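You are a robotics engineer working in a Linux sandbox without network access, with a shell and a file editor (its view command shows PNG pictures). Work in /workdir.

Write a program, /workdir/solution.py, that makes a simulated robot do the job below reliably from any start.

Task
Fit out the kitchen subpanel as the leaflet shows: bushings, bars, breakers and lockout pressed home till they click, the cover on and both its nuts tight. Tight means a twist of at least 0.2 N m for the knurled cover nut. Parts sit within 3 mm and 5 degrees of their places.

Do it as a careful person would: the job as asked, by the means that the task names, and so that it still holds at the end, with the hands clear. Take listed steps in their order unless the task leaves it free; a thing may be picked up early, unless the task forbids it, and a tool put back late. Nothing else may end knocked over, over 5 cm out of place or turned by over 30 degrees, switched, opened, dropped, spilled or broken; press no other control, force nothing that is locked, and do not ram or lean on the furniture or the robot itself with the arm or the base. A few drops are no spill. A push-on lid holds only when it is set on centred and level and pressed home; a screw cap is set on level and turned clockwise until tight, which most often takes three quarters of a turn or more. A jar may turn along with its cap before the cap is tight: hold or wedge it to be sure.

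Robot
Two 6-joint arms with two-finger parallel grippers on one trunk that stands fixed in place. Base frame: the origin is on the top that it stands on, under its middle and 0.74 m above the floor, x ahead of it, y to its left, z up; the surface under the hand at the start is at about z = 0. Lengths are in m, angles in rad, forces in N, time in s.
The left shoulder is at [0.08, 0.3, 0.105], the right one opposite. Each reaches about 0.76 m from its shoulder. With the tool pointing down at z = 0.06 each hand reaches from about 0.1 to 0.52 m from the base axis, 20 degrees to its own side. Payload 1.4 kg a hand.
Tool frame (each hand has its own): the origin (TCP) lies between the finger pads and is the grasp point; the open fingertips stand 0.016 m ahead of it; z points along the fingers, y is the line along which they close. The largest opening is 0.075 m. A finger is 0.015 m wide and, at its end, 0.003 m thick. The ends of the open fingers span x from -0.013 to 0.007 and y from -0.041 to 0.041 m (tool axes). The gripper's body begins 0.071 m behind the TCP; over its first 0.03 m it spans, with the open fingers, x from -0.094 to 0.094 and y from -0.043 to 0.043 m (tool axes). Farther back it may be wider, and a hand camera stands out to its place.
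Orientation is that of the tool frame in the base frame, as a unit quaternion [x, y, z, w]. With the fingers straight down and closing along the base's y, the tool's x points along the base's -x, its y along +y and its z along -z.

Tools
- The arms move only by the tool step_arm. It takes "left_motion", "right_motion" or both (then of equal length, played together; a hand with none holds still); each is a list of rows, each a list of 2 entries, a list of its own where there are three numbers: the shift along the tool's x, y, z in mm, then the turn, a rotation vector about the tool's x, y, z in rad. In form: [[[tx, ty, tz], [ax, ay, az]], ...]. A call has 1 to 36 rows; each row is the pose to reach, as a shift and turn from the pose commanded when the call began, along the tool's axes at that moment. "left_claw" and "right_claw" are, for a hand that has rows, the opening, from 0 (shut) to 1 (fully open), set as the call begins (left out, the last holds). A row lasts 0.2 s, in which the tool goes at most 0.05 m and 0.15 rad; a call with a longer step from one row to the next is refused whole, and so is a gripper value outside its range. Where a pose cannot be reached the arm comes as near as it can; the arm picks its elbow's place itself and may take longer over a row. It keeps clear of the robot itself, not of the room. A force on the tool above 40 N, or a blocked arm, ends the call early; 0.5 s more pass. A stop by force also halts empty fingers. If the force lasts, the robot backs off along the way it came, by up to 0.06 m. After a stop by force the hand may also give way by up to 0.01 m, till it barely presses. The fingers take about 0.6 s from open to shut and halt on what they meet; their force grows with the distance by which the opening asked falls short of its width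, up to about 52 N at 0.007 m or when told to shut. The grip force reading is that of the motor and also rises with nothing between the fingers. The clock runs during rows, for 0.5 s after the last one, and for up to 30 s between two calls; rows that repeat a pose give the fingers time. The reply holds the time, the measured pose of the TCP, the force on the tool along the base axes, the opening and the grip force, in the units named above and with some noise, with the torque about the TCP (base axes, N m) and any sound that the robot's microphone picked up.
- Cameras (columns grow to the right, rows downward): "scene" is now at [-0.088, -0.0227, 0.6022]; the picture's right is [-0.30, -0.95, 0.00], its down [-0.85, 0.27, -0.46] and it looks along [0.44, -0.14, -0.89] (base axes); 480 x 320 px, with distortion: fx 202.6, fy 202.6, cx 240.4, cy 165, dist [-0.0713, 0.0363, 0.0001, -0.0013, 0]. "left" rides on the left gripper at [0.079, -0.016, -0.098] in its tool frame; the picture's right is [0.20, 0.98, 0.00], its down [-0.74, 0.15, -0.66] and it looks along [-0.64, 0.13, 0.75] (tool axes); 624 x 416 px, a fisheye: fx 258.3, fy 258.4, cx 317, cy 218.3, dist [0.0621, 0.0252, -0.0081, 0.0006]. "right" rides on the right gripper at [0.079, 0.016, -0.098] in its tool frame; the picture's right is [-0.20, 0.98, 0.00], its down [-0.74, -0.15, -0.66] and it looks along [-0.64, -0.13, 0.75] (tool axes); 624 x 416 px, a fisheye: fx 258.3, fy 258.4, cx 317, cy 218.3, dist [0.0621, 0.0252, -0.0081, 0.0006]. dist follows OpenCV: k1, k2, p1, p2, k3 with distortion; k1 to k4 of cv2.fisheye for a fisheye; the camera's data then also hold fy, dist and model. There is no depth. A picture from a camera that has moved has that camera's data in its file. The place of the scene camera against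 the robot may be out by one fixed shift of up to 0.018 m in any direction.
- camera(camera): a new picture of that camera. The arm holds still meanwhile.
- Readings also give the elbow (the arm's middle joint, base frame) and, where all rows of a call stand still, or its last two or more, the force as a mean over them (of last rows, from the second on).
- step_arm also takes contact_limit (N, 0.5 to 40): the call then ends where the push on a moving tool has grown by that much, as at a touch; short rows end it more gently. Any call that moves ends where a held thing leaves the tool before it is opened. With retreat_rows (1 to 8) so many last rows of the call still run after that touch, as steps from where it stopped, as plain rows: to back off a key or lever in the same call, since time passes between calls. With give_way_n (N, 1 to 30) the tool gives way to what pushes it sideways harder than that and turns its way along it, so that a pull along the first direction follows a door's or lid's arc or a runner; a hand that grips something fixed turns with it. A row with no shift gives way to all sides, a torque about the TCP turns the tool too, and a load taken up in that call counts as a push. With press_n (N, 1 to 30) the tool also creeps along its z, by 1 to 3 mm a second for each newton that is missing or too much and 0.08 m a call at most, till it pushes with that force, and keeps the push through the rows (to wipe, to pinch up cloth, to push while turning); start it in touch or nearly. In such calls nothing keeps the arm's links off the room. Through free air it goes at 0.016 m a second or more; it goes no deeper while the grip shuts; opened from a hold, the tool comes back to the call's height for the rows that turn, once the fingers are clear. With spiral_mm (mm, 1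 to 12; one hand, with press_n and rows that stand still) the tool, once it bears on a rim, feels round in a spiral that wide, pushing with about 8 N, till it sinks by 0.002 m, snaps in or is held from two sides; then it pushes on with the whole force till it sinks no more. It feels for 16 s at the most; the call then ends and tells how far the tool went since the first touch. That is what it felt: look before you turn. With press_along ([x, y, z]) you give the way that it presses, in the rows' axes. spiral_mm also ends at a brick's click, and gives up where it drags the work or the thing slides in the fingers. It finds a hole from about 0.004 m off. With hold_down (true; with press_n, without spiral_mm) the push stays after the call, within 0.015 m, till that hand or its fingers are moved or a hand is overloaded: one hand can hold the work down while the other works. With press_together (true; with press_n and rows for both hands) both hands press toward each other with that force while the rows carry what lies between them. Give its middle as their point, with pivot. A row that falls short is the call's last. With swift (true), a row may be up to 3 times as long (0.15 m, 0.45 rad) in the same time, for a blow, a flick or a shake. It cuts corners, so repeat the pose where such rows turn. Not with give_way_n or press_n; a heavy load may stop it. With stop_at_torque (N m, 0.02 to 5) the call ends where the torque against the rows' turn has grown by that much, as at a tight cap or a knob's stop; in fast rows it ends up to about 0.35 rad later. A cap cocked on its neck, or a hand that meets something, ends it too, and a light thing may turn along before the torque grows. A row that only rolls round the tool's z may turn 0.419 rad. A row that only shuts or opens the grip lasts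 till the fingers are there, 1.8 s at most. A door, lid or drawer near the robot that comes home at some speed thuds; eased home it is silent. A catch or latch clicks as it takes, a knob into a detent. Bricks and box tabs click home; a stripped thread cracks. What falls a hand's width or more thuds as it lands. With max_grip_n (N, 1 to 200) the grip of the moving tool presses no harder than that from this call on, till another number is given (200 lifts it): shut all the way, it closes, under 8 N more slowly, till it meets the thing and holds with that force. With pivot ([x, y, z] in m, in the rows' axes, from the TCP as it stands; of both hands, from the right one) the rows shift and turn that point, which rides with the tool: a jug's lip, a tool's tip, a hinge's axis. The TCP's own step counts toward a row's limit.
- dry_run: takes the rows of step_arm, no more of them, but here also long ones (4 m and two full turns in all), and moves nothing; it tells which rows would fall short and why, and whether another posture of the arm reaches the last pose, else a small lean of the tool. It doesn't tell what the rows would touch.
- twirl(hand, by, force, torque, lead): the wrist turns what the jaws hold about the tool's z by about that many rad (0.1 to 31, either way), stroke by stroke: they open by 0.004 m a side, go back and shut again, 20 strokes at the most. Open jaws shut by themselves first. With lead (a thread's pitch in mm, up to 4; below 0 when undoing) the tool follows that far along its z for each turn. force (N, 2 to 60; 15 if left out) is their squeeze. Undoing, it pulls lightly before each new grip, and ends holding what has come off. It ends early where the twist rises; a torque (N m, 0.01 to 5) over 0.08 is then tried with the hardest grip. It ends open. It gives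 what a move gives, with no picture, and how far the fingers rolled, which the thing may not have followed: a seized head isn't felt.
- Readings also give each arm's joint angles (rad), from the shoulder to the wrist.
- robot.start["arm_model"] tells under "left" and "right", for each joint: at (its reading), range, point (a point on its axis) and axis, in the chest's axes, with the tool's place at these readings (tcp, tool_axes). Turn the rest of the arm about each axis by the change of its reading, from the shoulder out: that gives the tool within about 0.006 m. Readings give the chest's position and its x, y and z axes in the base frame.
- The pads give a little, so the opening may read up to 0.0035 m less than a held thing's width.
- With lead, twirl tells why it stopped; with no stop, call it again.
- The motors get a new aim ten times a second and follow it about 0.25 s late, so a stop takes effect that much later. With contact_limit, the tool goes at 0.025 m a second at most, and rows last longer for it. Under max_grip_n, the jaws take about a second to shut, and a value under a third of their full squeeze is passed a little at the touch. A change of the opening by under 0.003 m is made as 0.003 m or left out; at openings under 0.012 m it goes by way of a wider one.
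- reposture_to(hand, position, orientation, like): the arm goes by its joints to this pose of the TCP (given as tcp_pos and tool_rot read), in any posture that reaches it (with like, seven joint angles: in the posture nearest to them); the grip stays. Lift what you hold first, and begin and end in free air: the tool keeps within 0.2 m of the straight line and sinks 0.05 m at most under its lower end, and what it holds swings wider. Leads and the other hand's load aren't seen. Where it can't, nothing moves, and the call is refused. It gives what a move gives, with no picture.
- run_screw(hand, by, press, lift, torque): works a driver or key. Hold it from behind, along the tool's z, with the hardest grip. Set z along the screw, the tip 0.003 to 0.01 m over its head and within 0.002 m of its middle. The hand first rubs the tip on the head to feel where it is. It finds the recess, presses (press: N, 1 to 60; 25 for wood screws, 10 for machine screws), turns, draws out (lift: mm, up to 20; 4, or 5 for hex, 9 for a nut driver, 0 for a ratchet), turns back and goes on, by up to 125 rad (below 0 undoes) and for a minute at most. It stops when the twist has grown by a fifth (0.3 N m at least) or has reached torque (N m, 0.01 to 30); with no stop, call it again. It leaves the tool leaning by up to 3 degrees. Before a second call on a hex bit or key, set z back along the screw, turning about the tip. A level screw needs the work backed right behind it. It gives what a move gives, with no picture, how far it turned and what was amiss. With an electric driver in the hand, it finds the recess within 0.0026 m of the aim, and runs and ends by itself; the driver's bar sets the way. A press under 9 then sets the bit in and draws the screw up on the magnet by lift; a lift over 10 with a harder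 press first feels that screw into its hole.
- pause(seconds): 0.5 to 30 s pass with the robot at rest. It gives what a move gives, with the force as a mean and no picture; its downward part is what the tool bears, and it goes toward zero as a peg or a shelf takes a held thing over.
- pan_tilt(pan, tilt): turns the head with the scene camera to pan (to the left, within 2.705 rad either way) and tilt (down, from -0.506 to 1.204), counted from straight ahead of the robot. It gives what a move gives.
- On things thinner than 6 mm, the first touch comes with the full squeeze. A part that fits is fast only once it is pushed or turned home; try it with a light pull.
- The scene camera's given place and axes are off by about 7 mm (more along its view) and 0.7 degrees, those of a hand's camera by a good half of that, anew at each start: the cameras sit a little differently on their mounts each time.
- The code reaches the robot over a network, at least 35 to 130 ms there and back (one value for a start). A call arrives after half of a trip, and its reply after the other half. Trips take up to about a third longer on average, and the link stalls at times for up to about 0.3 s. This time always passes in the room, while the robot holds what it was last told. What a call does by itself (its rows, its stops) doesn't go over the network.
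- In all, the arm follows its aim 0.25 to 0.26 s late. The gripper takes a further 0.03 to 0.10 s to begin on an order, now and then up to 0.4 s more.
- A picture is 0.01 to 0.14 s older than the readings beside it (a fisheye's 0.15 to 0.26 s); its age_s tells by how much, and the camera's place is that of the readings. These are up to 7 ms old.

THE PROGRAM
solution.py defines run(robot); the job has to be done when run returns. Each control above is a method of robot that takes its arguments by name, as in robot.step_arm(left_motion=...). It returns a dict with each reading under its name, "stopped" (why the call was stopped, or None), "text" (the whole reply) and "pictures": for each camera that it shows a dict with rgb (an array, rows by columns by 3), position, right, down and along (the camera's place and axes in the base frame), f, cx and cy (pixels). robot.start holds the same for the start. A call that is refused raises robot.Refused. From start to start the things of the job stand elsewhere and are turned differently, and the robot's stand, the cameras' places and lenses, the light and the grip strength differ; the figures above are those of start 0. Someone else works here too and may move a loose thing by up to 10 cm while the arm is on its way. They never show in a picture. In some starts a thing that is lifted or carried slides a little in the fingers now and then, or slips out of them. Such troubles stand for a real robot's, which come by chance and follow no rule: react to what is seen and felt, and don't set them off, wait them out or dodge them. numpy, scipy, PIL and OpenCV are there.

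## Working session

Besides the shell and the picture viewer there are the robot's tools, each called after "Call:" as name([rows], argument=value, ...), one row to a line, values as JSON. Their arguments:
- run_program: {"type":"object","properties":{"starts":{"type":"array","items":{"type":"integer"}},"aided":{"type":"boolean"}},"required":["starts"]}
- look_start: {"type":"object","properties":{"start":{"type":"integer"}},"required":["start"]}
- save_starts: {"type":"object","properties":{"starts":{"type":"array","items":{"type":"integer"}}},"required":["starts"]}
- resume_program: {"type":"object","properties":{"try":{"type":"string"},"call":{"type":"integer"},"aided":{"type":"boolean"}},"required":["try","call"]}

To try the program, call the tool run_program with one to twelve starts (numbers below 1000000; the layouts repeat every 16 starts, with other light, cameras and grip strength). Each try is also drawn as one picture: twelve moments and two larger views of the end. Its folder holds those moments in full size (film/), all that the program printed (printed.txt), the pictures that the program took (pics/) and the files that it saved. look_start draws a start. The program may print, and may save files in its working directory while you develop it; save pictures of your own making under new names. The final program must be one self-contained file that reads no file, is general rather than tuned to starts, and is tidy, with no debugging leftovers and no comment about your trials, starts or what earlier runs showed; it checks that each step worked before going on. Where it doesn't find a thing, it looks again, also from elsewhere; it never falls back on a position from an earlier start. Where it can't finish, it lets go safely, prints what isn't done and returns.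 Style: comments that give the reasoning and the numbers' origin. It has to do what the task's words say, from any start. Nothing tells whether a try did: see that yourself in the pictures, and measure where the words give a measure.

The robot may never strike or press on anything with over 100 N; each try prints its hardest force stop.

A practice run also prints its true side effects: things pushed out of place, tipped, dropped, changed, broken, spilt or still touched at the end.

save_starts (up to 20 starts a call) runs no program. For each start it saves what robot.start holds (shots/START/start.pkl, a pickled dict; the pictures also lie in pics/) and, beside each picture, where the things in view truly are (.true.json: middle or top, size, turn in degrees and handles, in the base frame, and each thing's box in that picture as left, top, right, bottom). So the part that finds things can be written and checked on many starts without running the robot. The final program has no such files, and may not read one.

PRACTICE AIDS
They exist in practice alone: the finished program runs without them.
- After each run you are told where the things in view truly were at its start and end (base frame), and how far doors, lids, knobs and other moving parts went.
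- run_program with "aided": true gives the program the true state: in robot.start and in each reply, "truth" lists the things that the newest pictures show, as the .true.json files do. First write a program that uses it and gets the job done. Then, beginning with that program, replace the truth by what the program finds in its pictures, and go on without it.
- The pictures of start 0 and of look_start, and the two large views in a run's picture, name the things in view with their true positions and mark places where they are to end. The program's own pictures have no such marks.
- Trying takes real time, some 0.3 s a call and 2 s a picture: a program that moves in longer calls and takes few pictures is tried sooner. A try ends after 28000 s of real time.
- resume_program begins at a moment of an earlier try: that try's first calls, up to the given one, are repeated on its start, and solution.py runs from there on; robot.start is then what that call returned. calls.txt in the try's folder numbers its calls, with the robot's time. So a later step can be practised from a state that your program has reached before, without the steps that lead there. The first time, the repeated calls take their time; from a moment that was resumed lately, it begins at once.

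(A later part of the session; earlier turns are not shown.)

```bash
cd /workdir && cat src/j_job.py
```

```text
# ----------------------------------------------------------------------------
# Taking and setting down.
# ----------------------------------------------------------------------------

PADS = pose(UP * 12 * MM)  # where the pads bear on a part, in tool axes
GRIPPED = np.r_[np.array([1.5, 0.7, 0.7]) * MM, np.array([0.5, 0.5, 0.7]) * DEG]  # sigmas of a part's pose as it is gripped
SLIP = np.r_[np.array([0.9, 0.4, 3.5]) * MM, np.array([0.7, 3.5, 0.7]) * DEG]     # and of a slide, about PADS
CARRY = CRUISE - 15 * MM   # a part's foot at this height is above the breakers that stand about
# To rake a part in, the hand lies on its side, which keeps the camera off the bench.  Each way to hold it has a
# cost, the hand's yaw and the lean's direction against the way back, the lean (rad), and the opening that lifts
# the hand's body clear while the lower finger does the work.  A finger that is askew lets a round part roll off.
RAKES = sorted((abs(askew) + abs(veer) / 2, side * np.pi / 2 + askew, veer, lean, opening)
               for side in (1, -1) for askew in (0, 0.2, -0.2, 0.4, -0.4) for veer in (0, 0.25, -0.25, 0.5, -0.5)
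               for lean, opening in ((0, 0), (0.3, 0), (0.6, 0), (0.7, 0), (0.8, 0), (0.9, 0.025), (1.0, 0.05), (1.1, FULL_OPENING)))
# The hand's pose with a fingertip just behind the part, that fingertip in tool axes, the opening and the way to go.
Rake = namedtuple("Rake", "T tip opening way cost")


def holds(arm, grip):
    return -4.5 < arm.opening / MM - grip.width < 4.0  # the pads give by up to 3.5 mm


def tips_height(T, opening):
    return apply(T, np.vstack(finger_points(opening)))[:, 2].min()


class Handler(Explorer):
    def look_aside(self, part):
        """Looks at a part in a tight spot from wherever it shows best, and keeps its pose against the box."""
        world, others = self.world, self.world.things(part)
        stations = [(arm, q) for arm in self.arms for yaw in np.arange(0, 360, 20) * DEG
                    if (q := vantage(arm, part.middle, yaw, 0.2, self.obstacles(arm))) is not None]
        if not stations:
            return
        arm, q = max(stations, key=lambda s: (1 + 0.3 * (s[0] is self.out))
                     * len(s[0].view_of(self.robot.start["pictures"][s[0].side], s[1]).outline(part, others)[0]))
        self.go(arm, q, FULL_OPENING)
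        view = arm.look()
        world.update(view)
        box = world.see_box(arm, view) if part.seen_in is view else None
        if box is not None:
            T, sight = inv(box) @ part.T, (part.middle - view.place[:3, 3]) @ box[:3, :3]
            part.by_box = T if world.in_box(part) else shifted(T, -sight * part.at(T).foot / sight[2])  # both stand on the bench
            part.T = settled(part.kind, world.box.T @ part.by_box)
            dev_print("  aside", T[:3, 3], part.by_box[:3, 3])  #DEV

    def locate(self, arm, part):
        """Looks, and tells whether the part's pose is now known in this view: by itself, or by way of the box."""
        view, before = arm.look(), part.T
        self.world.update(view)
        if part not in self.world.loose:
            raise Trouble(f"the {part.kind} isn't where it was")
        if part.seen_in is not view:
            box = None if part.by_box is None else self.world.see_box(arm, view)
            if box is None:
                dev_print("  UNSEEN", part.kind)  #DEV
                return False
            part.T = settled(part.kind, box @ part.by_box)
        if not MARKS[part.kind].period and part.T[2, 2] * before[2, 2] > 0.999:  # a round part's turn means nothing
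            part.T = pose(part.T[:3, 3], before[:3, :3])
        return True

    def hover(self, arm, part, then):
        """Chooses a grasp and looks from high above it and again from close by, since the part may
        have been moved.  Returns the grasp, and how far above it the hand is."""
        grasp, unseen = None, 0
        for _ in range(8):
            before = part.T
            if grasp is None:
                grasp, height = best_grasp(arm, part, self.obstacles(arm, part), then), None
                if grasp is None:
                    raise Trouble(f"the {part.kind} can't be gripped where it is")
            grip, T = grasp.grip, part.T @ grasp.reach
            opening, high = opening_for(grip, grip.play), max(CRUISE - part.foot - grip.low * MM, (grip.top - grip.low + 14) * MM)
            low = high if high < 55 * MM else (grip.top - grip.low + 14) * MM
            if height is None:
                try:
                    self.go(arm, above(arm, T, high), max(opening, WIDE))
                except Trouble:
                    part.shunned.append(T)
                    raise
                height = high
            else:
                arm.free_move(climb(arm, T, height, low))
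                height = low
            if not self.locate(arm, part):
                part.shunned.append(T)
                grasp, unseen = None, unseen + 1
                if unseen == 2:
                    self.look_aside(part)
                continue
            shift = twist_to(before, part.T)
            dev_print("  pick", arm.side, part.kind, round(height / MM), (shift * TW).round(1), "z", round(part.foot / MM, 1), "cost", round(grasp.cost, 2), "lean", round(np.arccos(-grasp.hold[2, 2]), 2), round(norm(twist_to(grasp.hold, grasp.reach)[3:]), 2), "play", grip.play, grip.x)  #DEV
            if norm(shift[:3]) > 15 * MM or norm(shift[3:]) > 10 * DEG \
                    or awkwardness(arm, part.T @ grasp.reach, opening, self.obstacles(arm, part), margin=0.3) == np.inf:
                grasp = None
            elif height == low:
                return grasp, height
        self.world.loose = [other for other in self.world.loose if other is not part]
        raise Trouble(f"the {part.kind} can't be made out")

    def feel_bench(self, arm, part, T, opening):
        """One picture tells a small part's distance only to some mm.  A light touch on the bench
        beside it tells its height, and with that where along the line of sight it is."""
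        drop = tips_height(T, opening) - part.foot
        if abs(part.foot) > 12 * MM or awkwardness(arm, raised(T, -drop), opening, self.obstacles(arm, part), margin=0.3) == np.inf:
            return
        arm.line(raised(T, 10 * MM - drop), pace=0.3, rest=0)
        arm.touch(4, 19 * MM)
        rise = tips_height(arm.T, opening) - part.foot
        dev_print("  bench", round(rise / MM, 1), arm.force)  #DEV
        if abs(rise) > 8.5 * MM:
            self.back_off(arm, opening)
            raise Trouble(f"the fingers don't get down beside the {part.kind}")
        sight = unit(part.middle - part.seen_in.place[:3, 3])  # the shallower it is, the less the height tells
        part.T = shifted(part.T, np.r_[sight[:2] * rise * sight[2] / max(sight[2] ** 2, 0.5), rise])

    def grip_part(self, arm, part, grasp, height):
        """From that height above the grasp, goes down and shuts the fingers.  Returns the pose aimed at."""
        grip, T = grasp.grip, part.T @ grasp.reach
        opening, start = opening_for(grip, grip.play), (grip.top - grip.low + 5) * MM
        part.unsure = True  # if this fails, the fingers may have knocked it over
        arm.free_move(climb(arm, T, height, start), opening, rest=0)
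        arm.settle(arm.calibration.tool(above(arm, T, start)), TIPS, 1.0 * MM)
        if grip.low < 16 and part.kind != "cover" and not (grip.yaws and part.tipped):
            self.feel_bench(arm, part, T, opening)
        T = raised(part.T @ grasp.reach, 6 * MM * grip.rests)
        arm.line(T, pace=0.3, rest=0)
        arm.settle(T, TIPS, 0.8 * MM)
        if grip.rests:
            arm.touch(4, 12 * MM)
        dev_print("  at grasp", (arm.T[:3, 3] - (part.T @ grasp.reach)[:3, 3]).round(4) * 1000, arm.force)  #DEV
        arm.grip(0.0, max_grip_n=200)
        dev_print("  gripped", round(arm.opening / MM, 1), grip.width, (arm.T[:3, 3] - (part.T @ grasp.reach)[:3, 3]).round(4) * 1000, arm.force)  #DEV
        if not holds(arm, grip):
            self.back_off(arm, opening)
            raise Trouble(f"the fingers missed the {part.kind}")
        return T

    def pick(self, arm, part, then):
        """Grips a part and lifts it.  `then` tells for each grasp the cost of what is to follow."""
        dev_tag("pick")  #DEV
        self.last_seen = part.middle
        try:
            grasp, height = self.hover(arm, part, then)
            T = self.grip_part(arm, part, grasp, height)
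        except Trouble:
            part.shunned.append(arm.T)
            raise
        self.world.loose.remove(part)
        # The pads centre the part between them; along them it stays where the hand came to stand.
        hold = grasp.hold if grasp.grip.rests else moved(grasp.hold, twist_to(T, arm.T) * (1, 0, 1, 0, 1, 0))
        arm.held, arm.grasp, self.last_seen = Thing(part.kind, inv(hold)), grasp, part.middle
        shown = self.note_hold(arm)
        self.draw_out(arm)
        arm.free_move(climb(arm, arm.T, 0, max(CARRY - part.foot, 20 * MM), arm.held.T[:3, 3]), rest=0)
        if not shown:
            self.note_hold(arm)

    def draw_out(self, arm):
        """The box stands on feet, and a corner of the cover may lie under it.  Then the cover is slid out before it's lifted."""
        part, things = arm.held.at(arm.T @ arm.held.T), self.obstacles(arm)
        body = np.pad(apply(raised(part.T, -part.foot), part.shape.points), ((0, 0), (0, 1)))

        def gap(shifts):
            return min(clearance(body + np.r_[shift, 0], things) for shift in shifts)

        def overhead(way):
            return gap(way + UP * h for h in (0.012, 0.03, 0.06))

        if part.kind != "cover" or overhead(0 * UP) > 5 * MM:
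            return
        needed = min(4 * MM, gap([0 * UP]) - MM)
        for length, yaw in itertools.product(np.arange(0.01, 0.13, 0.01), np.arange(0, 360, 15) * DEG):
            way = length * rot(UP * yaw)[:, 0]
            if overhead(way) > 10 * MM and gap(np.linspace(0 * way, way, 12)) > needed \
                    and awkwardness(arm, shifted(arm.T, way), arm.opening, things, 20 * MM) < np.inf:
                dev_print("  draw out", way)  #DEV
                return arm.line(shifted(arm.T, way + UP * 2 * MM), pace=0.15)

    def note_hold(self, arm):
        """Keeps how the part looks in the fingers, best while it still stands where it was seen.
        Returns whether most of it showed."""
        view, pads, part = arm.look(), arm.T @ PADS, arm.held.at(arm.T @ arm.held.T)
        fit = view.fit(part, self.world.things(), spread_for(arm.held.T, GRIPPED), (4, 3, 2, 2))
        dev_print("    hold", round(fit.share, 2), fit.count, (twist_to(pads, fit.T @ inv(part.T) @ pads) * TW).round(1))  #DEV
        if fit.share > 0.6 and fit.count >= 25:
            part.T = fit.T
        P, *looks = view.edges_on(part, self.world.things())
        arm.held.T, arm.as_gripped = inv(arm.T) @ part.T, (inv(pads) @ part.T, [apply(inv(pads) @ part.T, P)] + looks)
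        return fit.count >= 0.6 * len(view.outline(part, [])[0])

    def see_held(self, arm, view):
        """Measures how far the part has slid along the pads or turned between them since it was gripped.
        Returns whether it could be made out."""
        if not holds(arm, arm.grasp.grip):
            raise Trouble(f"the {arm.held.kind} has slipped out")
        (first, edges), pads = arm.as_gripped, arm.T @ PADS

        def outline(T):
            shown = view.shows(apply(T, edges[0]))
            return [column[shown] for column in edges]

        fit = view.adjust(arm.T @ arm.held.T @ inv(first), SLIP, outline, (2, 2))
        wide = max((view.adjust(moved(pads, np.array(guess) * SLIP), SLIP, outline, (10, 6, 4, 2, 2))
                    for guess in ((0, 0, 0, 0, 0, 0), (0, 0, 2, 0, 0, 0), (0, 0, 0, 0, 2, 0), (0, 0, 0, 0, -2, 0))), key=lambda f: f.share)
        dev_print("    held", fit.count, *(f"{f.share:.2f} {(twist_to(pads, f.T) * TW)[[0, 2, 4]].round(1)}" for f in (fit, wide)), round(arm.opening / MM, 1))  #DEV
        # By chance 0.2 of the edges find a match where they were, and 0.35 somewhere near.
        fit = wide if wide.share > max(fit.share + 0.05, 0.4) else fit
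        if fit.share < 0.3:
            return False
        # Under a pixel is the measure's own scatter.
        motion = np.linalg.norm(view.pixel(apply(fit.T, edges[0])) - view.pixel(apply(pads, edges[0])), axis=1).mean()
        arm.held.T = inv(arm.T) @ (fit.T if motion > 1.0 else pads) @ first
        if motion > 1.0: dev_print("    SLID", round(motion, 1), (twist_to(pads, fit.T) * TW)[[0, 2, 4]].round(1))  #DEV
        return True

    def back_off(self, arm, opening):
        """Lets go and rises straight up."""
        arm.held = None
        arm.grip(opening)
        arm.free_move(climb(arm, arm.T, 0, max(25 * MM, CRUISE + 5 * MM - apply(arm.T, TIPS)[2])))

    def free_spots(self, outline, near):
        """Poses on the bench, nearest to a point first, with a finger's room all round these points."""
        things = self.world.things()
        sides = [np.linspace(a, b, 2 + int((b - a) / 0.016)) for a, b in zip(outline.min(0)[:2], outline.max(0)[:2])]
        skirt = np.pad(grid(*sides), ((0, 0), (0, 2)), constant_values=0.012)
        spots = CELLS[on_bench(CELLS[:, :2] + 0.06) & on_bench(CELLS[:, :2] - 0.06)]
        feet = np.array([arm.chain.base for arm in self.arms] + [SHAPES["mast"].middle * (1, 1, 0)])  # a hand needs room by these
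        spots = [spot for spot in spots if spot[0] > 0.13 and np.linalg.norm(feet - spot, axis=1).min() > 0.18]
        for (x, y, _), yaw in itertools.product(sorted(spots, key=lambda spot: norm(spot[:2] - near[:2])), sorted(range(-150, 181, 30), key=abs)):
            if clearance(placed(T := flat(x, y, yaw * DEG), skirt), things) > 0.016:
                yield T

    def plan_setting_down(self, arm, then):
        """The held part's poses as it is let go and after that: as nearly upright as can be, and easy for the right hand."""
        kind, grasp, hold, best = arm.held.kind, arm.grasp, inv(arm.held.T), (np.inf, None, None)
        between = (self.world.box.T[:3, 3] + arm.chain.base) / 2
        options = RELEASES[kind][:1] if grasp.grip.yaws else itertools.chain(
            *(releases_for(arm, kind, T, grasp.grip) for T in (hold, grasp.hold)))
        for release in itertools.islice(options, 6):
            outline, tried = np.vstack([apply(T, arm.held.shape.points) for T in (release.T, release.rest)]), 0
            for T in self.free_spots(outline, between):
                hand, there = T @ release.T @ hold, Thing(kind, T @ release.rest)
                folded = max(0, -1.8 - arm.solve(hand)[2])  # with the elbow bent much more, the wrist meets the arm's base
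                cost = folded + awkwardness(arm, hand, opening_for(grasp.grip, 6), self.obstacles(arm), 15 * MM) if folded < 0.4 else np.inf
                if cost < best[0] and above(arm, hand, CARRY, arm.held.middle) is not None \
< truncated lines 251-404 >
...in LOW_PARTS and (plan := self.plan_rake(arm, part))]
            if not rakes:
                break
            self.rake(*min(rakes, key=lambda rake: rake[2].cost))
        world.loose = [part for part in world.loose if part.kind != step.kind]  # they may have been seen wrongly
        raise Trouble(f"no {step.kind} is within reach")

    def see_bar_end(self, seat):
        """Against the bench, the steps at a bar's end may have been taken for one another.  Over the black rail they can't be."""
        arm = self.right
        over = pose(apply(self.world.box.T, (20 * MM, 0, RAIL_FLOOR * MM)), seat[:3, :3])
        if (goal := above(arm, over @ inv(arm.held.T), 30 * MM, arm.held.T[:3, 3])) is None:
            return
        self.go(arm, goal)
        self.see_held(arm, view := arm.look())
        if abs(along := view.bar_shift(arm.held.at(arm.T @ arm.held.T))) > 1.2 * MM:  # less is this measure's own scatter
            shift = pose((0, along, 0))
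            arm.held.T, arm.as_gripped = arm.held.T @ shift, (arm.as_gripped[0] @ shift, arm.as_gripped[1])

    def align(self, step):
        """Brings the held part to just above its seat.  One picture shows both it and the box, so
        what is left of the calibration's error drops out.  Returns where the seat seems to be."""
        arm, world = self.right, self.world
        dev_tag("align")  #DEV
        places = same_places(step.kind, world.box.T @ step.seat)
        cost, seat = best_place(arm, step.kind, inv(arm.held.T), arm.grasp.grip, places, self.obstacles(arm), step.stops[-1], 0.3)
        if cost == np.inf:
            raise Trouble(f"the {step.kind} can't be fitted as it is held")
        if step.kind in BARS:
            self.see_bar_end(seat)
        in_box, height = inv(world.box.T) @ seat, step.stops[0]
        self.go(arm, above(arm, seat @ inv(arm.held.T), height, arm.held.T[:3, 3]))
        for stop in step.stops:
            if stop != height:
                arm.free_move(climb(arm, seat @ inv(arm.held.T), height, stop, arm.held.T[:3, 3], 0.3))
                height = stop
            for _ in range(3):
                view = arm.look()
                if not self.see_held(arm, view):
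                    raise Trouble(f"the {step.kind} isn't seen in the fingers")
                box = world.see_box(arm, view, [arm.held.at(arm.T @ arm.held.T)])
                if box is None:
                    raise Trouble("the box isn't seen")
                seat, foot = box @ in_box, arm.held.T[:3, 3]
                off = twist_to(raised(seat, stop), arm.T @ arm.held.T)
                dev_print("  align", step.kind, round(stop / MM), (off * TW).round(1))  #DEV
                goal = above(arm, seat @ inv(arm.held.T), stop, foot)
                if goal is None:
                    raise Trouble(f"the {step.kind}'s seat is out of reach as it is held")
                arm.settle(arm.calibration.tool(goal), foot, 0.5 * MM)
                if norm(off[:2]) < (2.5 if stop == step.stops[-1] else 5) * MM:
                    break
        return seat

    def hop(self, step, place):
        """Lifts the part off a rim and brings it over another place: the wrist is too soft to slide it there."""
        arm, stop = self.right, step.stops[-1]
        height = twist_to(place, arm.T @ arm.held.T)[2]
        if height > stop - 0.5 * MM:
            raise Trouble(f"the {step.kind} meets something too soon")
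        arm.look()  #DEV
        T = raised(place @ inv(arm.held.T), max(stop, height + 3.5 * MM))
        arm.line(raised(arm.T, max(stop - height, 3.5 * MM)), rest=0)
        arm.line(T, rest=0)
        arm.settle(T, arm.held.T[:3, 3], 0.5 * MM)

    def lower_into(self, step, seat):
        """Lowers the part till it bears on something, and if that is a rim, tries a little to the side.  Returns where
        the seat is found to be.  Every rim is 7.5 mm or more above the seat, or 5 mm above the start of a nut's thread."""
        arm, place = self.right, seat
        dev_tag("press")  #DEV
        for peck in PECKS @ flat(0, 0, facing(arm.T))[:3, :2].T:
            arm.touch(5, step.stops[-1] + 4 * MM, -seat[:3, 2])
            off = twist_to(seat, arm.T @ arm.held.T)
            dev_print("  lowered", "(0, 0)" if place is seat else tuple((twist_to(seat, place)[:2] / MM).round(1).tolist()), (off * TW).round(1), arm.force)  #DEV
            if arm.snapped or off[2] < (THREAD + 2.5 * MM if step.kind == "nut" else 5 * MM) and norm(off[3:5]) < 2.2 * DEG:
                return place
            self.hop(step, place := shifted(seat, peck))
        raise Trouble(f"the {step.kind} doesn't go in")

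    def press_bar_in(self, step, seat):
        """A holder takes its bar from only 1 mm off, and the bar's height tells too little, so it is held till its catch is heard.
        With one end on the rim it tips between the pads.  Then it is tried toward its low end, half as far after going past."""
        arm, place, stride = self.right, seat, 0.0
        dev_tag("press")  #DEV

        def bear(force, most=0.0):
            arm.touch(force, most, -seat[:3, 2])
            if not arm.snapped:
                self.see_held(arm, arm.look())
            dev_print("  lowered", "(0, 0)" if place is seat else tuple((twist_to(seat, place)[:2] / MM).round(1).tolist()), (twist_to(seat, arm.T @ arm.held.T) * TW).round(1), arm.force)  #DEV
            return twist_to(seat, arm.T @ arm.held.T)

        for peck in PECKS @ flat(0, 0, facing(arm.T))[:3, :2].T:
            off = bear(10, step.stops[-1] + 4 * MM)
            if not arm.snapped and abs(off[3]) < 2.2 * DEG and off[2] < 8 * MM:  # as high as the rim
                self.press_till_it_snaps(seat)
                off = bear(3)
            if arm.snapped:
                return
            if abs(off[3]) > 1.2 * DEG:
                stride = -np.sign(off[3]) * max(abs(stride or 1.8 * MM) / (1 + (stride * off[3] > 0)), 0.7 * MM)
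            self.hop(step, place := place @ pose((0, stride, 0)) if abs(off[3]) > 1.2 * DEG else shifted(seat, peck))
        raise Trouble(f"the {step.kind} doesn't go in")

    def press_till_it_snaps(self, seat):
        """Pushes ever harder.  The controller's push ends at 30 N and a catch may need 45 N, so the
        last of it comes from aiming deeper, which the robot's own force stop bounds."""
        arm, down = self.right, -seat[:3, 2]
        for force in (14, 21, 30):
            if not arm.snapped:
                arm.press(force, arm.still(1.4), down)
                dev_print("  press", force, ((arm.T[:3, 3] - seat[:3, 3]) * 1000).round(1), arm.force, round(arm.opening / MM, 1))  #DEV
        for _ in range(3):
            if arm.snapped or arm.nudge(2 * MM * down):
                break
            dev_print("  nudge", ((arm.T[:3, 3] - seat[:3, 3]) * 1000).round(1), arm.force)  #DEV

    def press_from_above(self, step, seat):
        """With the fingertips on its top the part is free to find its own way down."""
        arm, grip = self.right, PRESSES[step.kind]
        dev_tag("press top")  #DEV
        options = [(lean + awkwardness(arm, T, opening_for(grip, 0), self.obstacles(arm), 12 * MM), T) for yaw in grip.yaws
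                   for lean in (0, 0.15, 0.3) for T in [seat @ grasp_of(grip, yaw * DEG, lean, 0).hold]]
        cost, T = min(options, key=lambda option: option[0])
        if cost == np.inf:
            raise Trouble(f"the fingers don't get at the {step.kind}'s top")
        self.go(arm, above(arm, T, 25 * MM), opening_for(grip, 0))
        arm.free_move(climb(arm, T, 25 * MM, 9 * MM, pace=0.3), rest=0)
        arm.settle(raised(T, 9 * MM), TIPS)
        arm.touch(5, 12 * MM)
        dev_print("  on top", (arm.T[:3, 3] - T[:3, 3]).round(4) * 1000, arm.force)  #DEV
        self.press_till_it_snaps(seat)
        arm.touch(3)
        self.back_off(arm, arm.opening)

    def tighten(self, seat):
        """Turns the nut clockwise, stroke by stroke, till it twice running resists with 0.33 N m: well over
        the 0.2 N m asked.  Under a 40 N grip the fingers would ride over the knurl at 0.7 N m."""
        arm = self.right
        dev_tag("tighten")  #DEV
        foot, opening = arm.held.T[:3, 3], opening_for(arm.grasp.grip, 7)
        first = arm.T
        axis = flat(*apply(first, foot)[:2])
        middle = facing(first) - arm.q[5]  # the way the hand faces in the middle of its roll
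        # After the first stroke the fingertips stay 5.5 mm above the cover, and the nut sinks between them.
        later = seat[2, 3] + 5.5 * MM - tips_height(first, opening)

        def at(turn, rise):
            return raised(axis @ flat(0, 0, middle + turn - facing(first)) @ inv(axis) @ first, rise)

        def rows(a, b, rises, step):
            n = 2 + int(abs(b - a) / step)
            return [arm.solve(at(*pair)) for pair in np.linspace((a, rises[0]), (b, rises[1]), n)[1:]] + [arm.solve(at(b, rises[1]))]

        arm.bias, rises, stops = np.zeros(6), (-1 * MM, -2 * MM), 0
        for _ in range(18):  # the thread's six turns take ten strokes
            began = wrap(facing(arm.T) - middle)
            stopped = arm.play(rows(began, -STROKE / 2, rises, 0.06 if stops else 0.135), stop_at_torque=0.33)
            ended = wrap(facing(arm.T) - middle)
            dev_print("  stroke", round(began, 2), round(ended, 2), (apply(inv(seat) @ arm.T, foot) * 1000).round(1), arm.force, arm.reply["right_torque"], round(arm.opening / MM, 1))  #DEV
            if stopped and "torque" not in stopped:
                break
            stops = stops + 1 if stopped else 0
            if stops > 1 and began - ended < 0.7:
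                return True
            if not stopped or ended < 0.8 - STROKE / 2:
                rises = (later + 0.6 * MM, later - 0.6 * MM)
                arm.grip(opening, 0.6)
                arm.play(rows(ended, STROKE / 2, (rises[1], rises[0]), 0.35), swift=True)
                arm.settle(at(STROKE / 2, rises[0]), foot, 1.5 * MM)
                arm.grip(0.0, 1.0, max_grip_n=40)
                if not holds(arm, arm.grasp.grip):
                    break
        return False

    def see_seated(self, step):
        """The part as it is seen at its seat, or None; and where the seat seems to be."""
        dev_tag("check")  #DEV
        arm, world = self.right, self.world
        seat = world.box.T @ step.seat
        for turn in (None, 0, 60, -60):
            if turn is not None:
                goal = vantage(arm, seat[:3, 3], yaw_of(seat) + turn * DEG, 0.2, self.obstacles(arm) + [Thing(step.kind, seat)])
                if goal is None:
                    continue
                self.go(arm, goal)
            view = arm.look()
            box = world.see_box(arm, view, [Thing(step.kind, world.box.T @ step.seat)])
            if box is not None:
                seat = box @ step.seat
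                fit = view.fit(Thing(step.kind, seat), [world.box.at(box)], spread_of(3, 4, 2, 3), (8, 5, 3, 2))
                dev_print("  check", round(fit.share, 2), fit.count, (twist_to(seat, fit.T) * TW).round(1))  #DEV
                if fit.share > 0.5 and fit.count >= FEW:
                    return Thing(step.kind, fit.T), seat
        return None, seat

    def fit_part(self, step):
        arm, world = self.right, self.world
        if not arm.held:
            self.fetch(step)
        arm.snapped, seat = False, self.align(step)
        dev_checkpoint("aligned")  #DEV
        if step.kind in BARS:
            self.press_bar_in(step, seat)
        elif step.kind == "nut":
            fast = self.tighten(self.lower_into(step, seat))
        else:
            seat = self.lower_into(step, seat)
            if step.kind in PRESSES:
                self.press_till_it_snaps(seat)
            arm.touch(3, down=-seat[:3, 2])
        self.back_off(arm, opening_for(arm.grasp.grip, RELEASE))
        part, seat = self.see_seated(step)
        if step.kind in PRESSES and part and not arm.snapped:
            self.press_from_above(step, seat)
            part, seat = self.see_seated(step)
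        off = twist_to(seat, part.T) if part else np.full(6, np.inf)
        in_place = norm(off[:2]) < 3.5 * MM and off[2] < 6 * MM and norm(off[3:5]) < 5 * DEG
        if not (arm.snapped if step.kind in PRESSES else in_place and (step.kind != "nut" or fast)):
            if part:
                part.unsure = True
                world.loose.append(part)
            self.last_seen = seat[:3, 3]
            raise Trouble(f"the {step.kind} isn't home")
        dev_print("  DONE", step.kind, "in place", int(in_place))  #DEV
        world.add_to_box(step)
        arm.calibration.refit(world.box.T)

    def recover(self, step, keep):
        """After a trouble: gets the hand up, and empty unless it may keep the part for another try."""
        arm, self.world.upset = self.out, True
        dev_tag("recover")  #DEV
        arm.look()  #DEV
        if arm.held and holds(arm, arm.grasp.grip):
            part = arm.held.at(arm.T @ arm.held.T)
            arm.free_move(climb(arm, arm.T, 0, max(10 * MM, CARRY - part.foot), arm.held.middle))
            if not keep or arm is not self.right or not arm.grasp.grip.yaws:
                self.set_down(arm, self.cost_of_fitting(step))
            return
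        slipped = arm.held
        self.back_off(arm, max(arm.opening, 20 * MM) + 4 * MM)
        self.world.update(arm.look())
        if slipped:  # till it is found it may be in the way of anything
            self.last_seen = arm.T[:3, 3]
            self.seek(slipped.kind)

    def do(self, step):
        """After a trouble the same hold gets a second try; then the part is set down and taken anew."""
        for attempt in range(ATTEMPTS):
            try:
                if attempt:
                    dev_checkpoint("trouble")  #DEV
                    self.recover(step, keep=attempt % 2 == 1)
                return self.fit_part(step)
            except MISHAPS as trouble:
                dev_trouble(trouble)  #DEV
                why = trouble
        raise Trouble(why)

    def finish(self, step):
        """Sets down what is still held, and takes the hands clear."""
        for _ in range(3):
            try:
                if step:
                    self.recover(step, keep=False)
                return self.go(self.out, self.parked(self.out))
            except MISHAPS as trouble:
                dev_trouble(trouble)  #DEV
                print(f"The {self.out.side} arm didn't get clear: {trouble}.")


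def run(robot):
    job, step = Job(robot), None
    try:
        job.get_ready()
        for step in STEPS:
            job.do(step)
        step = None
        print("All parts are in, the cover is on, both nuts are tight and the lockout is on.")
    except MISHAPS as trouble:
        left = STEPS[len(job.world.fitted):]
        print(f"Stopped, as {trouble}.  Not fitted: {', '.join(step.kind for step in left)}.")
    if job.out:
        job.finish(step)
```

```bash
cd /workdir && sed -n 250,406p src/j_job.py
```

```text
                if cost < best[0] and above(arm, hand, CARRY, arm.held.middle) is not None \
                        and (again := best_grasp(self.right, there, self.obstacles(self.right), ferrying if there.tipped else then, best[0] - cost)):
                    best = (cost + again.cost, T @ release.T, there.T)
                tried += best[0] < np.inf
                if best[0] < 0.45 + 1.8 * there.tipped or tried > 900:
                    break
            if best[0] < np.inf:
                dev_print("  set down at", best[1][:3, 3], "up", best[1][2, :3].round(2), round(best[0], 2), arm.solve(best[1] @ hold).round(2))  #DEV
                return best[1:]
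        raise Trouble(f"there is no room to set the {kind} down")

    def set_down(self, arm, then):
        dev_tag("set down")  #DEV
        kind, grip, foot = arm.held.kind, arm.grasp.grip, arm.held.middle
        place, rest = self.plan_setting_down(arm, then)
        self.go(arm, above(arm, place @ inv(arm.held.T), CARRY, foot))
        view = arm.look()
        self.see_held(arm, view)  # however it hangs in the fingers, it is best off on the bench
        self.world.update(view, [arm.held.at(arm.T @ arm.held.T)])
        T = place @ inv(arm.held.T)
        if clearance(placed(T, arm.hand(held=arm.held)), self.world.loose) < 3 * MM or not clears_bench(arm.hand(), raised(T, 8 * MM)):
            raise Trouble(f"something is in the {kind}'s way")
        arm.free_move(climb(arm, T, CARRY, 12 * MM, foot))
        arm.touch(4, 24 * MM)
        dev_print("  down", (twist_to(place, arm.T @ arm.held.T) * TW).round(1), arm.force)  #DEV
        arm.look()  #DEV
        part = Thing(kind, shifted(rest, (arm.T @ arm.held.T - place)[:3, 3]))
        part.facing, part.unsure = 1.0, self.world.upset
        self.world.loose.append(part)
        if abs(T[2, 1]) > 0.4:  # a bar that leans on the lower finger sinks with it, and then slides off it
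            arm.held = None
            for opening in np.linspace(arm.opening, FULL_OPENING, 5)[1:]:
                arm.grip(opening, 0.4)
                arm.look()  #DEV
            arm.line(shifted(arm.T, -np.sign(T[2, 1]) * unit(T[:3, 1] * (1, 1, 0)) * 25 * MM), pace=0.15)
            arm.look()  #DEV
        self.back_off(arm, max(arm.opening, opening_for(grip, 6)))
        return part

    def plan_rake(self, arm, part):
        """The handiest way to draw a part to where it can be gripped, or None."""
        others, best = self.obstacles(arm, part), Rake(*[None] * 4, np.inf)
        body = np.c_[apply(part.T, part.shape.points), np.zeros(len(part.shape.points))]
        needed = min(5 * MM, clearance(body, others) - 0.3 * MM)

        @functools.lru_cache(None)
        def gripping(*way):
            grasps = (best_grasp(hand, part.at(shifted(part.T, way)), self.obstacles(hand, part), ferrying) for hand in self.arms)
            return next((grasp.cost - ferrying(grasp) for grasp in grasps if grasp), np.inf)

        for yaw in np.arange(0, 360, 15) * DEG:
            back = rot(UP * yaw)[:, 0]
            ways = [-length * back for length in (0.035, 0.06, 0.09)
                    if min(clearance(body - np.r_[length * f * back, 0], others) for f in (0.1, 0.25, 0.5, 0.75, 1)) >= needed]
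            behind = part.middle + back * (((body[:, :3] - part.middle) @ back).max() + 5 * MM)
            behind[2] = body[:, 2].max() - 4 * MM
            for cost, turn, veer, lean, opening in RAKES * bool(ways):
                if cost > best.cost:
                    break
                R = hand_down(yaw + turn, lean * rot(UP * (yaw + veer))[:2, 0])
                tip = np.array([1 * MM, -np.sign(R[2, 1]) * (opening / 2 + FINGER[0, 4]), TIP])
                T = pose(behind - R @ tip, R)
                cost, worst = cost + shunning(part, T), awkwardness(arm, T, opening, others, 10 * MM)
                for way in ways:
                    if cost + worst < best.cost:
                        worst = max(worst, *(awkwardness(arm, shifted(T, way * f), opening, others, 10 * MM) for f in (0.6, 1)))
                    if cost + worst < best.cost and (total := cost + worst + gripping(*way)) < best.cost \
                            and above(arm, T, CARRY, tip) is not None:
                        best = Rake(T, tip, opening, way, total)
        return best if best.cost < np.inf else None

    def rake(self, arm, part, plan):
        """Draws a low part that no grip gets at to where one does, under a fingertip that bears lightly on its far edge."""
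        dev_tag("rake")  #DEV
        self.last_seen, (T, tip, opening, way, _) = part.middle, plan
        dev_print("  rake", arm.side, part.T[:3, 3], arm.solve(T).round(2), tip, opening, way, plan.cost)  #DEV
        part.shunned.append(T)  # till it has worked
        for height in (CARRY, 25 * MM):
            self.go(arm, above(arm, T, height, tip), opening)
            before = part.middle
            self.locate(arm, part)
            T = shifted(T, part.middle - before)
            if awkwardness(arm, T, opening, self.obstacles(arm, part), margin=0.3) == np.inf or norm(part.middle - before) > 15 * MM:
                return
        arm.line(raised(T, 9 * MM), opening)
        arm.settle(raised(T, 9 * MM), tip)
        arm.touch(4, 18 * MM)
        dev_print("  rake on", ((apply(arm.T, tip) - apply(T, tip)) * 1000).round(1), arm.force)  #DEV
        arm.look()  #DEV
        start = arm.calibration.tool(arm.chain.solve(arm.aim) - arm.bias)
        arm.press(3, arm.rows_to(shifted(start, way), 0.12))
        dev_print("  raked", ((apply(arm.T, tip) - apply(T, tip)) * 1000).round(1), arm.force)  #DEV
        arm.look()  #DEV
        part.T, part.by_box, part.shunned = shifted(part.T, way), None, []
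        self.back_off(arm, opening)
        self.world.update(arm.look())


# ----------------------------------------------------------------------------
# Doing the job.
# ----------------------------------------------------------------------------

ATTEMPTS = 8
MISHAPS = (Trouble, ValueError, IndexError, cv2.error)  # a fit on a useless picture may also fail in the numbers
STROKE = 225 * DEG  # as far as the wrist rolls, and five of the eight flats as which a nut's knurl grips
# Where to try a part that stands on a rim: first along the way that the camera faces, of which it is least sure.
PECKS = np.array([(1, 0), (-1, 0), (0, 1), (0, -1), (2, 0), (-2, 0), (1, 1), (-1, -1), (1, -1), (-1, 1), (0, 0)]) * (2.2, 1.8) * MM
THREAD = 6 * MM     # a nut that is set on its stud stands this far above the cover; a turn takes it down 1 mm


class Job(Handler):
    def cost_of_fitting(self, step):
        """For the right hand: a function from a grasp to the cost of fitting the part with it."""
        known, places = {}, same_places(step.kind, self.world.box.T @ step.seat)

        def cost(grasp):
            hold = grasp.hold if MARKS[step.kind].period else flat(0, 0, -facing(grasp.hold)) @ grasp.hold
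            key = (grasp.grip, tuple(hold.round(4).ravel()))
            if key not in known:  # a pinch is only for turning a part over, and a nut is turned about the tool's z
                known[key] = np.inf if not grasp.grip.yaws or step.kind == "nut" and hold[2, 2] > -0.999 else best_place(
                    self.right, step.kind, hold, grasp.grip, places, self.obstacles(self.right), step.stops[-1])[0]
            return known[key]
        return cost

    def fetch(self, step):
        """Gets a part for this step into the right hand, by way of a nearer spot if need be."""
        world, then = self.world, self.cost_of_fitting(step)
        ways = [(self.right, then), (self.right, ferrying), (self.left, ferrying)]
        looked = False
        for _ in range(6):
            if not world.of_kind(step.kind):
                self.seek(step.kind)
            # One that has come to lie in the box would be in the way of the others.
            parts = [part for part in world.of_kind(step.kind) if world.in_box(part)] or world.of_kind(step.kind)
            if not parts:
                raise Trouble(f"no {step.kind} is to be seen")
            plans = [(grasp.cost, part, arm, after) for part in parts for arm, after in ways
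                     if (grasp := best_grasp(arm, part, self.obstacles(arm, part), after))]
            if plans:
                _, part, arm, after = min(plans, key=lambda plan: plan[0])
                self.pick(arm, part, after)
                if after is then:
                    return
                part = self.set_down(arm, then)
                if not part.tipped:
                    return self.pick(self.right, part, then)
                continue
            self.last_seen = parts[0].middle
            if not looked:  # a few mm may make the difference
                for part in parts:
                    self.look_aside(part)
                looked = True
                continue
            rakes = [(arm, part, plan) for part in parts for arm in self.arms
                     if part.kind in LOW_PARTS and (plan := self.plan_rake(arm, part))]
            if not rakes:
                break
```

```bash
cd /workdir && cat src/i_job.py src/h_world.py
```

```text
# ----------------------------------------------------------------------------
# Getting to know the place.
# ----------------------------------------------------------------------------

# Views of the box that exercise every joint: the point looked at (mm, box axes), the way the
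# camera faces (degrees), its distance (m), and the hand's lean outward and sideways.
CALIBRATION_VIEWS = dict(
    right=[(-10, 0, 0, 0.27, 0, 0), (-10, 0, 85, 0.25, 0, 0), (0, 0, 30, 0.26, 0.5, 0.25), (-30, -30, -45, 0.22, 0, 0)],
    left=[(0, 30, -60, 0.28, 0, 0), (0, 30, -110, 0.26, 0, 0), (0, 40, -10, 0.26, 0, 0), (-20, 20, -55, 0.3, 0.6, 0.2)])
PARKED_SWING = dict(right=-60 * DEG, left=40 * DEG)  # out of the other arm's way and of the scene camera's
CELLS = np.c_[grid(*(np.arange(a + 0.02, b, 0.02) for a, b in BENCH.T))]
CELLS = np.c_[CELLS, np.full(len(CELLS), 0.01)]


class Explorer:
    def __init__(self, robot):
        self.robot = robot
        self.right, self.left = self.arms = Arm(robot, "right"), Arm(robot, "left")
        self.world = World(self.arms)
        self.out = None  # the arm that is at work; the other one is parked
        self.last_seen = np.zeros(3)  # where the part at work was last known to be

    def obstacles(self, arm, but=None):
        other = self.left if arm is self.right else self.right
        return self.world.things(but) + [Thing("parked arm", flat(*other.chain.base[:2], PARKED_SWING[other.side]))]

    def parked(self, arm):
        return tucked(arm, np.r_[PARKED_SWING[arm.side], np.zeros(5)])

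    def go(self, arm, goal, opening=None, but=None):
        """Through the air to the joint angles `goal`."""
        if self.out not in (None, arm):
            self.go(self.out, self.parked(self.out))
        self.out = arm
        hand = arm.hand(max(arm.opening, opening or 0), arm.held)
        way = None if goal is None else route(arm, goal, self.obstacles(arm, but), hand)
        if way is None:
            raise Trouble(f"no clear way for the {arm.side} arm")
        arm.follow(way, opening, 0.6 if arm.held else 1.0)

    def scene_view(self, pan, tilt):
        self.robot.pan_tilt(pan=pan, tilt=tilt)
        pic = self.robot.camera(camera="scene")["pictures"]["scene"]
        return View(pic, camera_place(pic))

    def find_box(self):
        """The box and the leaflet, roughly, from the head.  Returns the view that showed them."""
        pic = self.robot.start["pictures"]["scene"]
        others = (self.scene_view(pan, tilt) for tilt in (1.1, 0.85) for pan in (-0.5, 0.0, 0.5))
        for view in itertools.chain([View(pic, camera_place(pic))], others):
            fit = self.world.first_sight_of_box(view, np.arange(-42, 43, 6) * DEG)
            if fit:
                self.world.box = Thing("box", flat(*fit.T[:2, 3], yaw_of(fit.T)))
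                self.world.leaflet = Thing("leaflet", Finder(view).leaflet(self.world.box)[1])
                return view
        raise Trouble("the box isn't to be seen")

    def calibrate(self, arm):
        world, calibration = self.world, arm.calibration
        view, fit = arm.find_fingers(arm.view_of(self.robot.start["pictures"][arm.side]))
        dev_print(arm.side, "fingers", fit.share)  #DEV
        if fit.share > 0.6:
            calibration.note_fingers(view, fit)
            calibration.refit(world.box.T)
        views = CALIBRATION_VIEWS[arm.side]
        for k, (x, y, yaw, distance, lean, side) in enumerate(views * 2):
            if k >= len(views) and len(calibration.sightings) >= 3:
                return
            point, distance = apply(world.box.T, (x * MM, y * MM, 0.02)), distance + 0.02 * (k >= len(views))
            goal = vantage(arm, point, yaw_of(world.box.T) + yaw * DEG, distance, self.obstacles(arm), lean, side)
            if goal is None:
                continue
            self.go(arm, goal)
            view = arm.look()
            if not calibration.sightings or world.see_box(arm, view) is None:
                fit = world.first_sight_of_box(view, yaw_of(world.box.T) + np.arange(-12, 13, 3) * DEG)
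                dev_print("    first sight", fit and (round(fit.share, 2), twist_to(world.box.T, fit.T) * TW))  #DEV
                if fit:
                    calibration.note_box(arm.q, view, fit)
            calibration.refit(world.box.T)
        if len(calibration.sightings) < 2:
            raise Trouble(f"the {arm.side} hand's camera doesn't find the box")

    def get_ready(self):
        world = self.world
        scene = self.find_box()
        dev_tag("cal")  #DEV
        self.out = self.left
        # The arm tells better than the head where the box is, so all that the head saw moves along.
        self.right.calibration.spread[10:12] = 20 * MM
        self.calibrate(self.right)
        shift = self.right.calibration.drift() * (1, 1, 0)
        self.right.calibration.values[10:13] -= shift
        world.box.T, world.leaflet.T, scene.place = (shifted(T, -shift) for T in (world.box.T, world.leaflet.T, scene.place))
        self.calibrate(self.left)
        # The hands look first where the head sees something that is neither wood nor known.
        interest, shown = np.full(len(CELLS), 0.3), scene.shows(CELLS)
        uv = scene.pixel(CELLS[shown])
        wood = cv2.erode(Finder(scene).likeness("wood"), np.ones((5, 5)))[tuple(uv.round().astype(int).T[::-1])]
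        interest[shown] = np.where(scene.trace(world.fixed(), uv).thing < 0, 1.03 - np.clip(2 * wood, 0, 1), 0.1)
        self.survey(interest, world.missing, 16)

    def stations(self, arm):
        """Places to look at the bench from, each with the cells that it shows well."""
        pic = self.robot.start["pictures"][arm.side]
        for swing, radius, turn in itertools.product(np.arange(-80, 61, 14) * DEG, (0.17, 0.3, 0.43, 0.56), (0, -0.8, 0.8)):
            point = arm.chain.base + (radius * math.cos(swing), radius * math.sin(swing), 0.02)
            q = vantage(arm, point, swing + turn, 0.26, self.obstacles(arm)) if on_bench(point[:2]) else None
            if q is not None:
                view = arm.view_of(pic, q)
                shown = view.shows(CELLS) & (np.linalg.norm(CELLS - view.place[:3, 3], axis=1) < 0.34)
                shown[shown] = view.trace(self.world.fixed(), view.pixel(CELLS[shown])).thing < 0
                yield arm, q, shown

    def seek(self, kind):
        """Looks for a part that is lost, first round where it last was."""
        near = np.exp(-0.5 * (np.linalg.norm((CELLS - self.last_seen)[:, :2], axis=1) / 0.07) ** 2)
        self.survey(0.02 + near, lambda: kind in self.world.missing(), 12)

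    def survey(self, interest, wanted, most):
        """Looks from wherever most of the interesting cells show, till nothing is wanted any more."""
        dev_tag("survey")  #DEV
        stations = [station for arm in self.arms if not arm.held for station in self.stations(arm)]
        for _ in range(most):
            if not wanted() or not stations:
                return
            gains = [interest[shown].sum() / (1 + 0.3 * abs(q[0] - arm.q[0]) + 0.3 * abs(q[5]) + 1.5 * (arm is not self.out))
                     for arm, q, shown in stations]
            arm, q, shown = stations.pop(int(np.argmax(gains)))
            try:
                self.go(arm, q, FULL_OPENING)
            except Trouble:
                continue
            self.world.update(arm.look())
            interest[shown] *= 0.2
            dev_print("survey", arm.side, q.round(2), "missing", self.world.missing())  #DEV


# ----------------------------------------------------------------------------
# What is known about the bench.
# ----------------------------------------------------------------------------

NEAR = 0.42  # beyond this distance from a hand's camera a part is too few pixels to trust


def upright(T):
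    return flat(T[0, 3], T[1, 3], yaw_of(T), T[2, 3])


class World:
    def __init__(self, arms):
        self.robot_parts = [Thing("mast", np.eye(4))] + [Thing("pedestal", pose(arm.chain.base)) for arm in arms]
        self.box = self.leaflet = None
        self.fitted, self.loose = [], []  # the steps done, and the parts that stand about
        self.upset = False                # something has gone wrong, so parts may have fallen

    def fixed(self):
        return [thing for thing in (self.box, self.leaflet) if thing] + self.robot_parts

    def things(self, but=None):
        return self.fixed() + [part for part in self.loose if part is not but]

    def of_kind(self, kind):
        return [part for part in self.loose if part.kind == kind]

    def in_box(self, part):
        return (np.abs(apply(inv(self.box.T), part.middle)[:2]) < (0.09, 0.125)).all()

    def add_to_box(self, done):
        """From now on the part counts as a piece of the box."""
        self.fitted.append(done)
        solids = [s._replace(lo=s.lo + step.seat[:3, 3], hi=s.hi + step.seat[:3, 3])
                  for step in self.fitted for s in SHAPES[step.kind].solids]
        self.box = Thing("box", self.box.T, Shape(box_solids() + solids, 4 * MM))

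    def missing(self, held=()):
        """The kinds of which fewer are known than the job still needs."""
        kinds = [step.kind for step in STEPS if not any(step is done for done in self.fitted)]
        # The gaudy kinds first: once known, they can't be taken for pale or dark ones.
        order = ("yellow", "blue", "bushing", "lockout", "ground", "cover", "white", "main", "neutral", "nut")
        return [kind for kind in order if len(self.of_kind(kind)) + held.count(kind) < kinds.count(kind)]

    def first_sight_of_box(self, view, turns):
        """The best fit of the box in a view whose camera may be centimetres and degrees off."""
        finder, best = Finder(view), Fit(None, None, 0.0, 0)
        guesses = [g for patch in finder.patches("box", [], 3) for g in finder.poses_at("box", patch, [], turns)]
        mark = pose(np.array(MARKS["box"].middle) * MM)
        for _, T in sorted(guesses, key=lambda guess: -guess[0])[:3]:
            if not view.lens.fisheye:
                fits = [view.fit(Thing("box", T), [], spread_of(15, 2, 0.7, 5), (4, 3, 2, 2))]
            else:
                starts = [T @ mark @ pose(R=rot(np.array(tilt) * DEG)) @ inv(mark)
                          for tilt in ((0, 0, 0), (4, 0, 0), (-4, 0, 0), (0, 4, 0), (0, -4, 0))]
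                fits = (view.fit(Thing("box", S), [], spread_of(20, 15, 5, 5), (16, 16, 12, 8, 5, 3, 2, 2)) for S in starts)
            for fit in fits:
                if fit.count > 150 and fit.share > best.share:
                    best = fit
                if best.share > 0.62:
                    return best
        return best if best.share > 0.5 else None

    def see_box(self, arm, view, held=()):
        """Where the box seems to be in this view, which also goes into the arm's calibration."""
        for reaches in ((8, 5, 3, 2, 2), (20, 14, 10, 6, 4, 2, 2)):
            fit = view.fit(self.box, self.things()[1:] + list(held), spread_of(6, 6, 1.5, 1.5), reaches)
            dev_print("    box", round(fit.share, 2), fit.count, (twist_to(self.box.T, fit.T) * TW).round(1))  #DEV
            if fit.share > 0.5 and fit.count > 80:
                arm.calibration.note_box(arm.q, view, fit)
                return fit.T
        return None

    @staticmethod
    def note(part, finder, others):
        finder.face(part, others)
        part.T, part.seen_in = settled(part.kind, part.T), finder.view

    def update(self, view, held=()):
        """Refits the loose parts in view, forgets those that are gone and seeks those not known."""
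        finder, eye, held = Finder(view, self.upset), view.place[:3, 3], list(held)
        if self.leaflet:
            fit = view.fit(self.leaflet, self.things()[:1] + self.loose, spread_of(8, 2, 0.3, 2), (8, 5, 3, 2))
            if fit.share > 0.5 and fit.count > 30 and norm(self.leaflet.middle - eye) < NEAR:
                self.leaflet.T = upright(fit.T)
        for part in sorted(self.loose, key=lambda part: norm(part.middle - eye)):
            distance, others = norm(part.middle - eye), self.things(part) + held
            if distance > NEAR or len(view.outline(part, others)[0]) < FEW + 4:
                continue
            surety, fit = finder.refind(part, others)
            dev_print("    see", part.kind, round(surety, 2), round(fit.share, 2), fit.count, round(distance, 2), (twist_to(part.T, fit.T) * TW).round(1)) if surety < 0.08 else 0  #DEV
            if surety > 0:
                part.T = fit.T
                self.note(part, finder, others)
            if surety < -0.12 and fit.share < 0.55 or part.kind in BARS and overlap(part, self.of_kind("cover")):
                self.loose.remove(part)  # the cover's white strip can pass for a bar
        for kind in self.missing([thing.kind for thing in held]):
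            for part in finder.search(kind, self.things() + held, NEAR):
                if kind in self.missing([thing.kind for thing in held]):
                    self.note(part, finder, self.things() + held)
                    part.unsure = self.upset
                    self.loose.append(part)
                    dev_print("    new", kind, part.T[:3, 3].round(3), round(yaw_of(part.T) / DEG), "up", part.T[2, :3].round(2), round(part.foot / MM, 1))  #DEV
```

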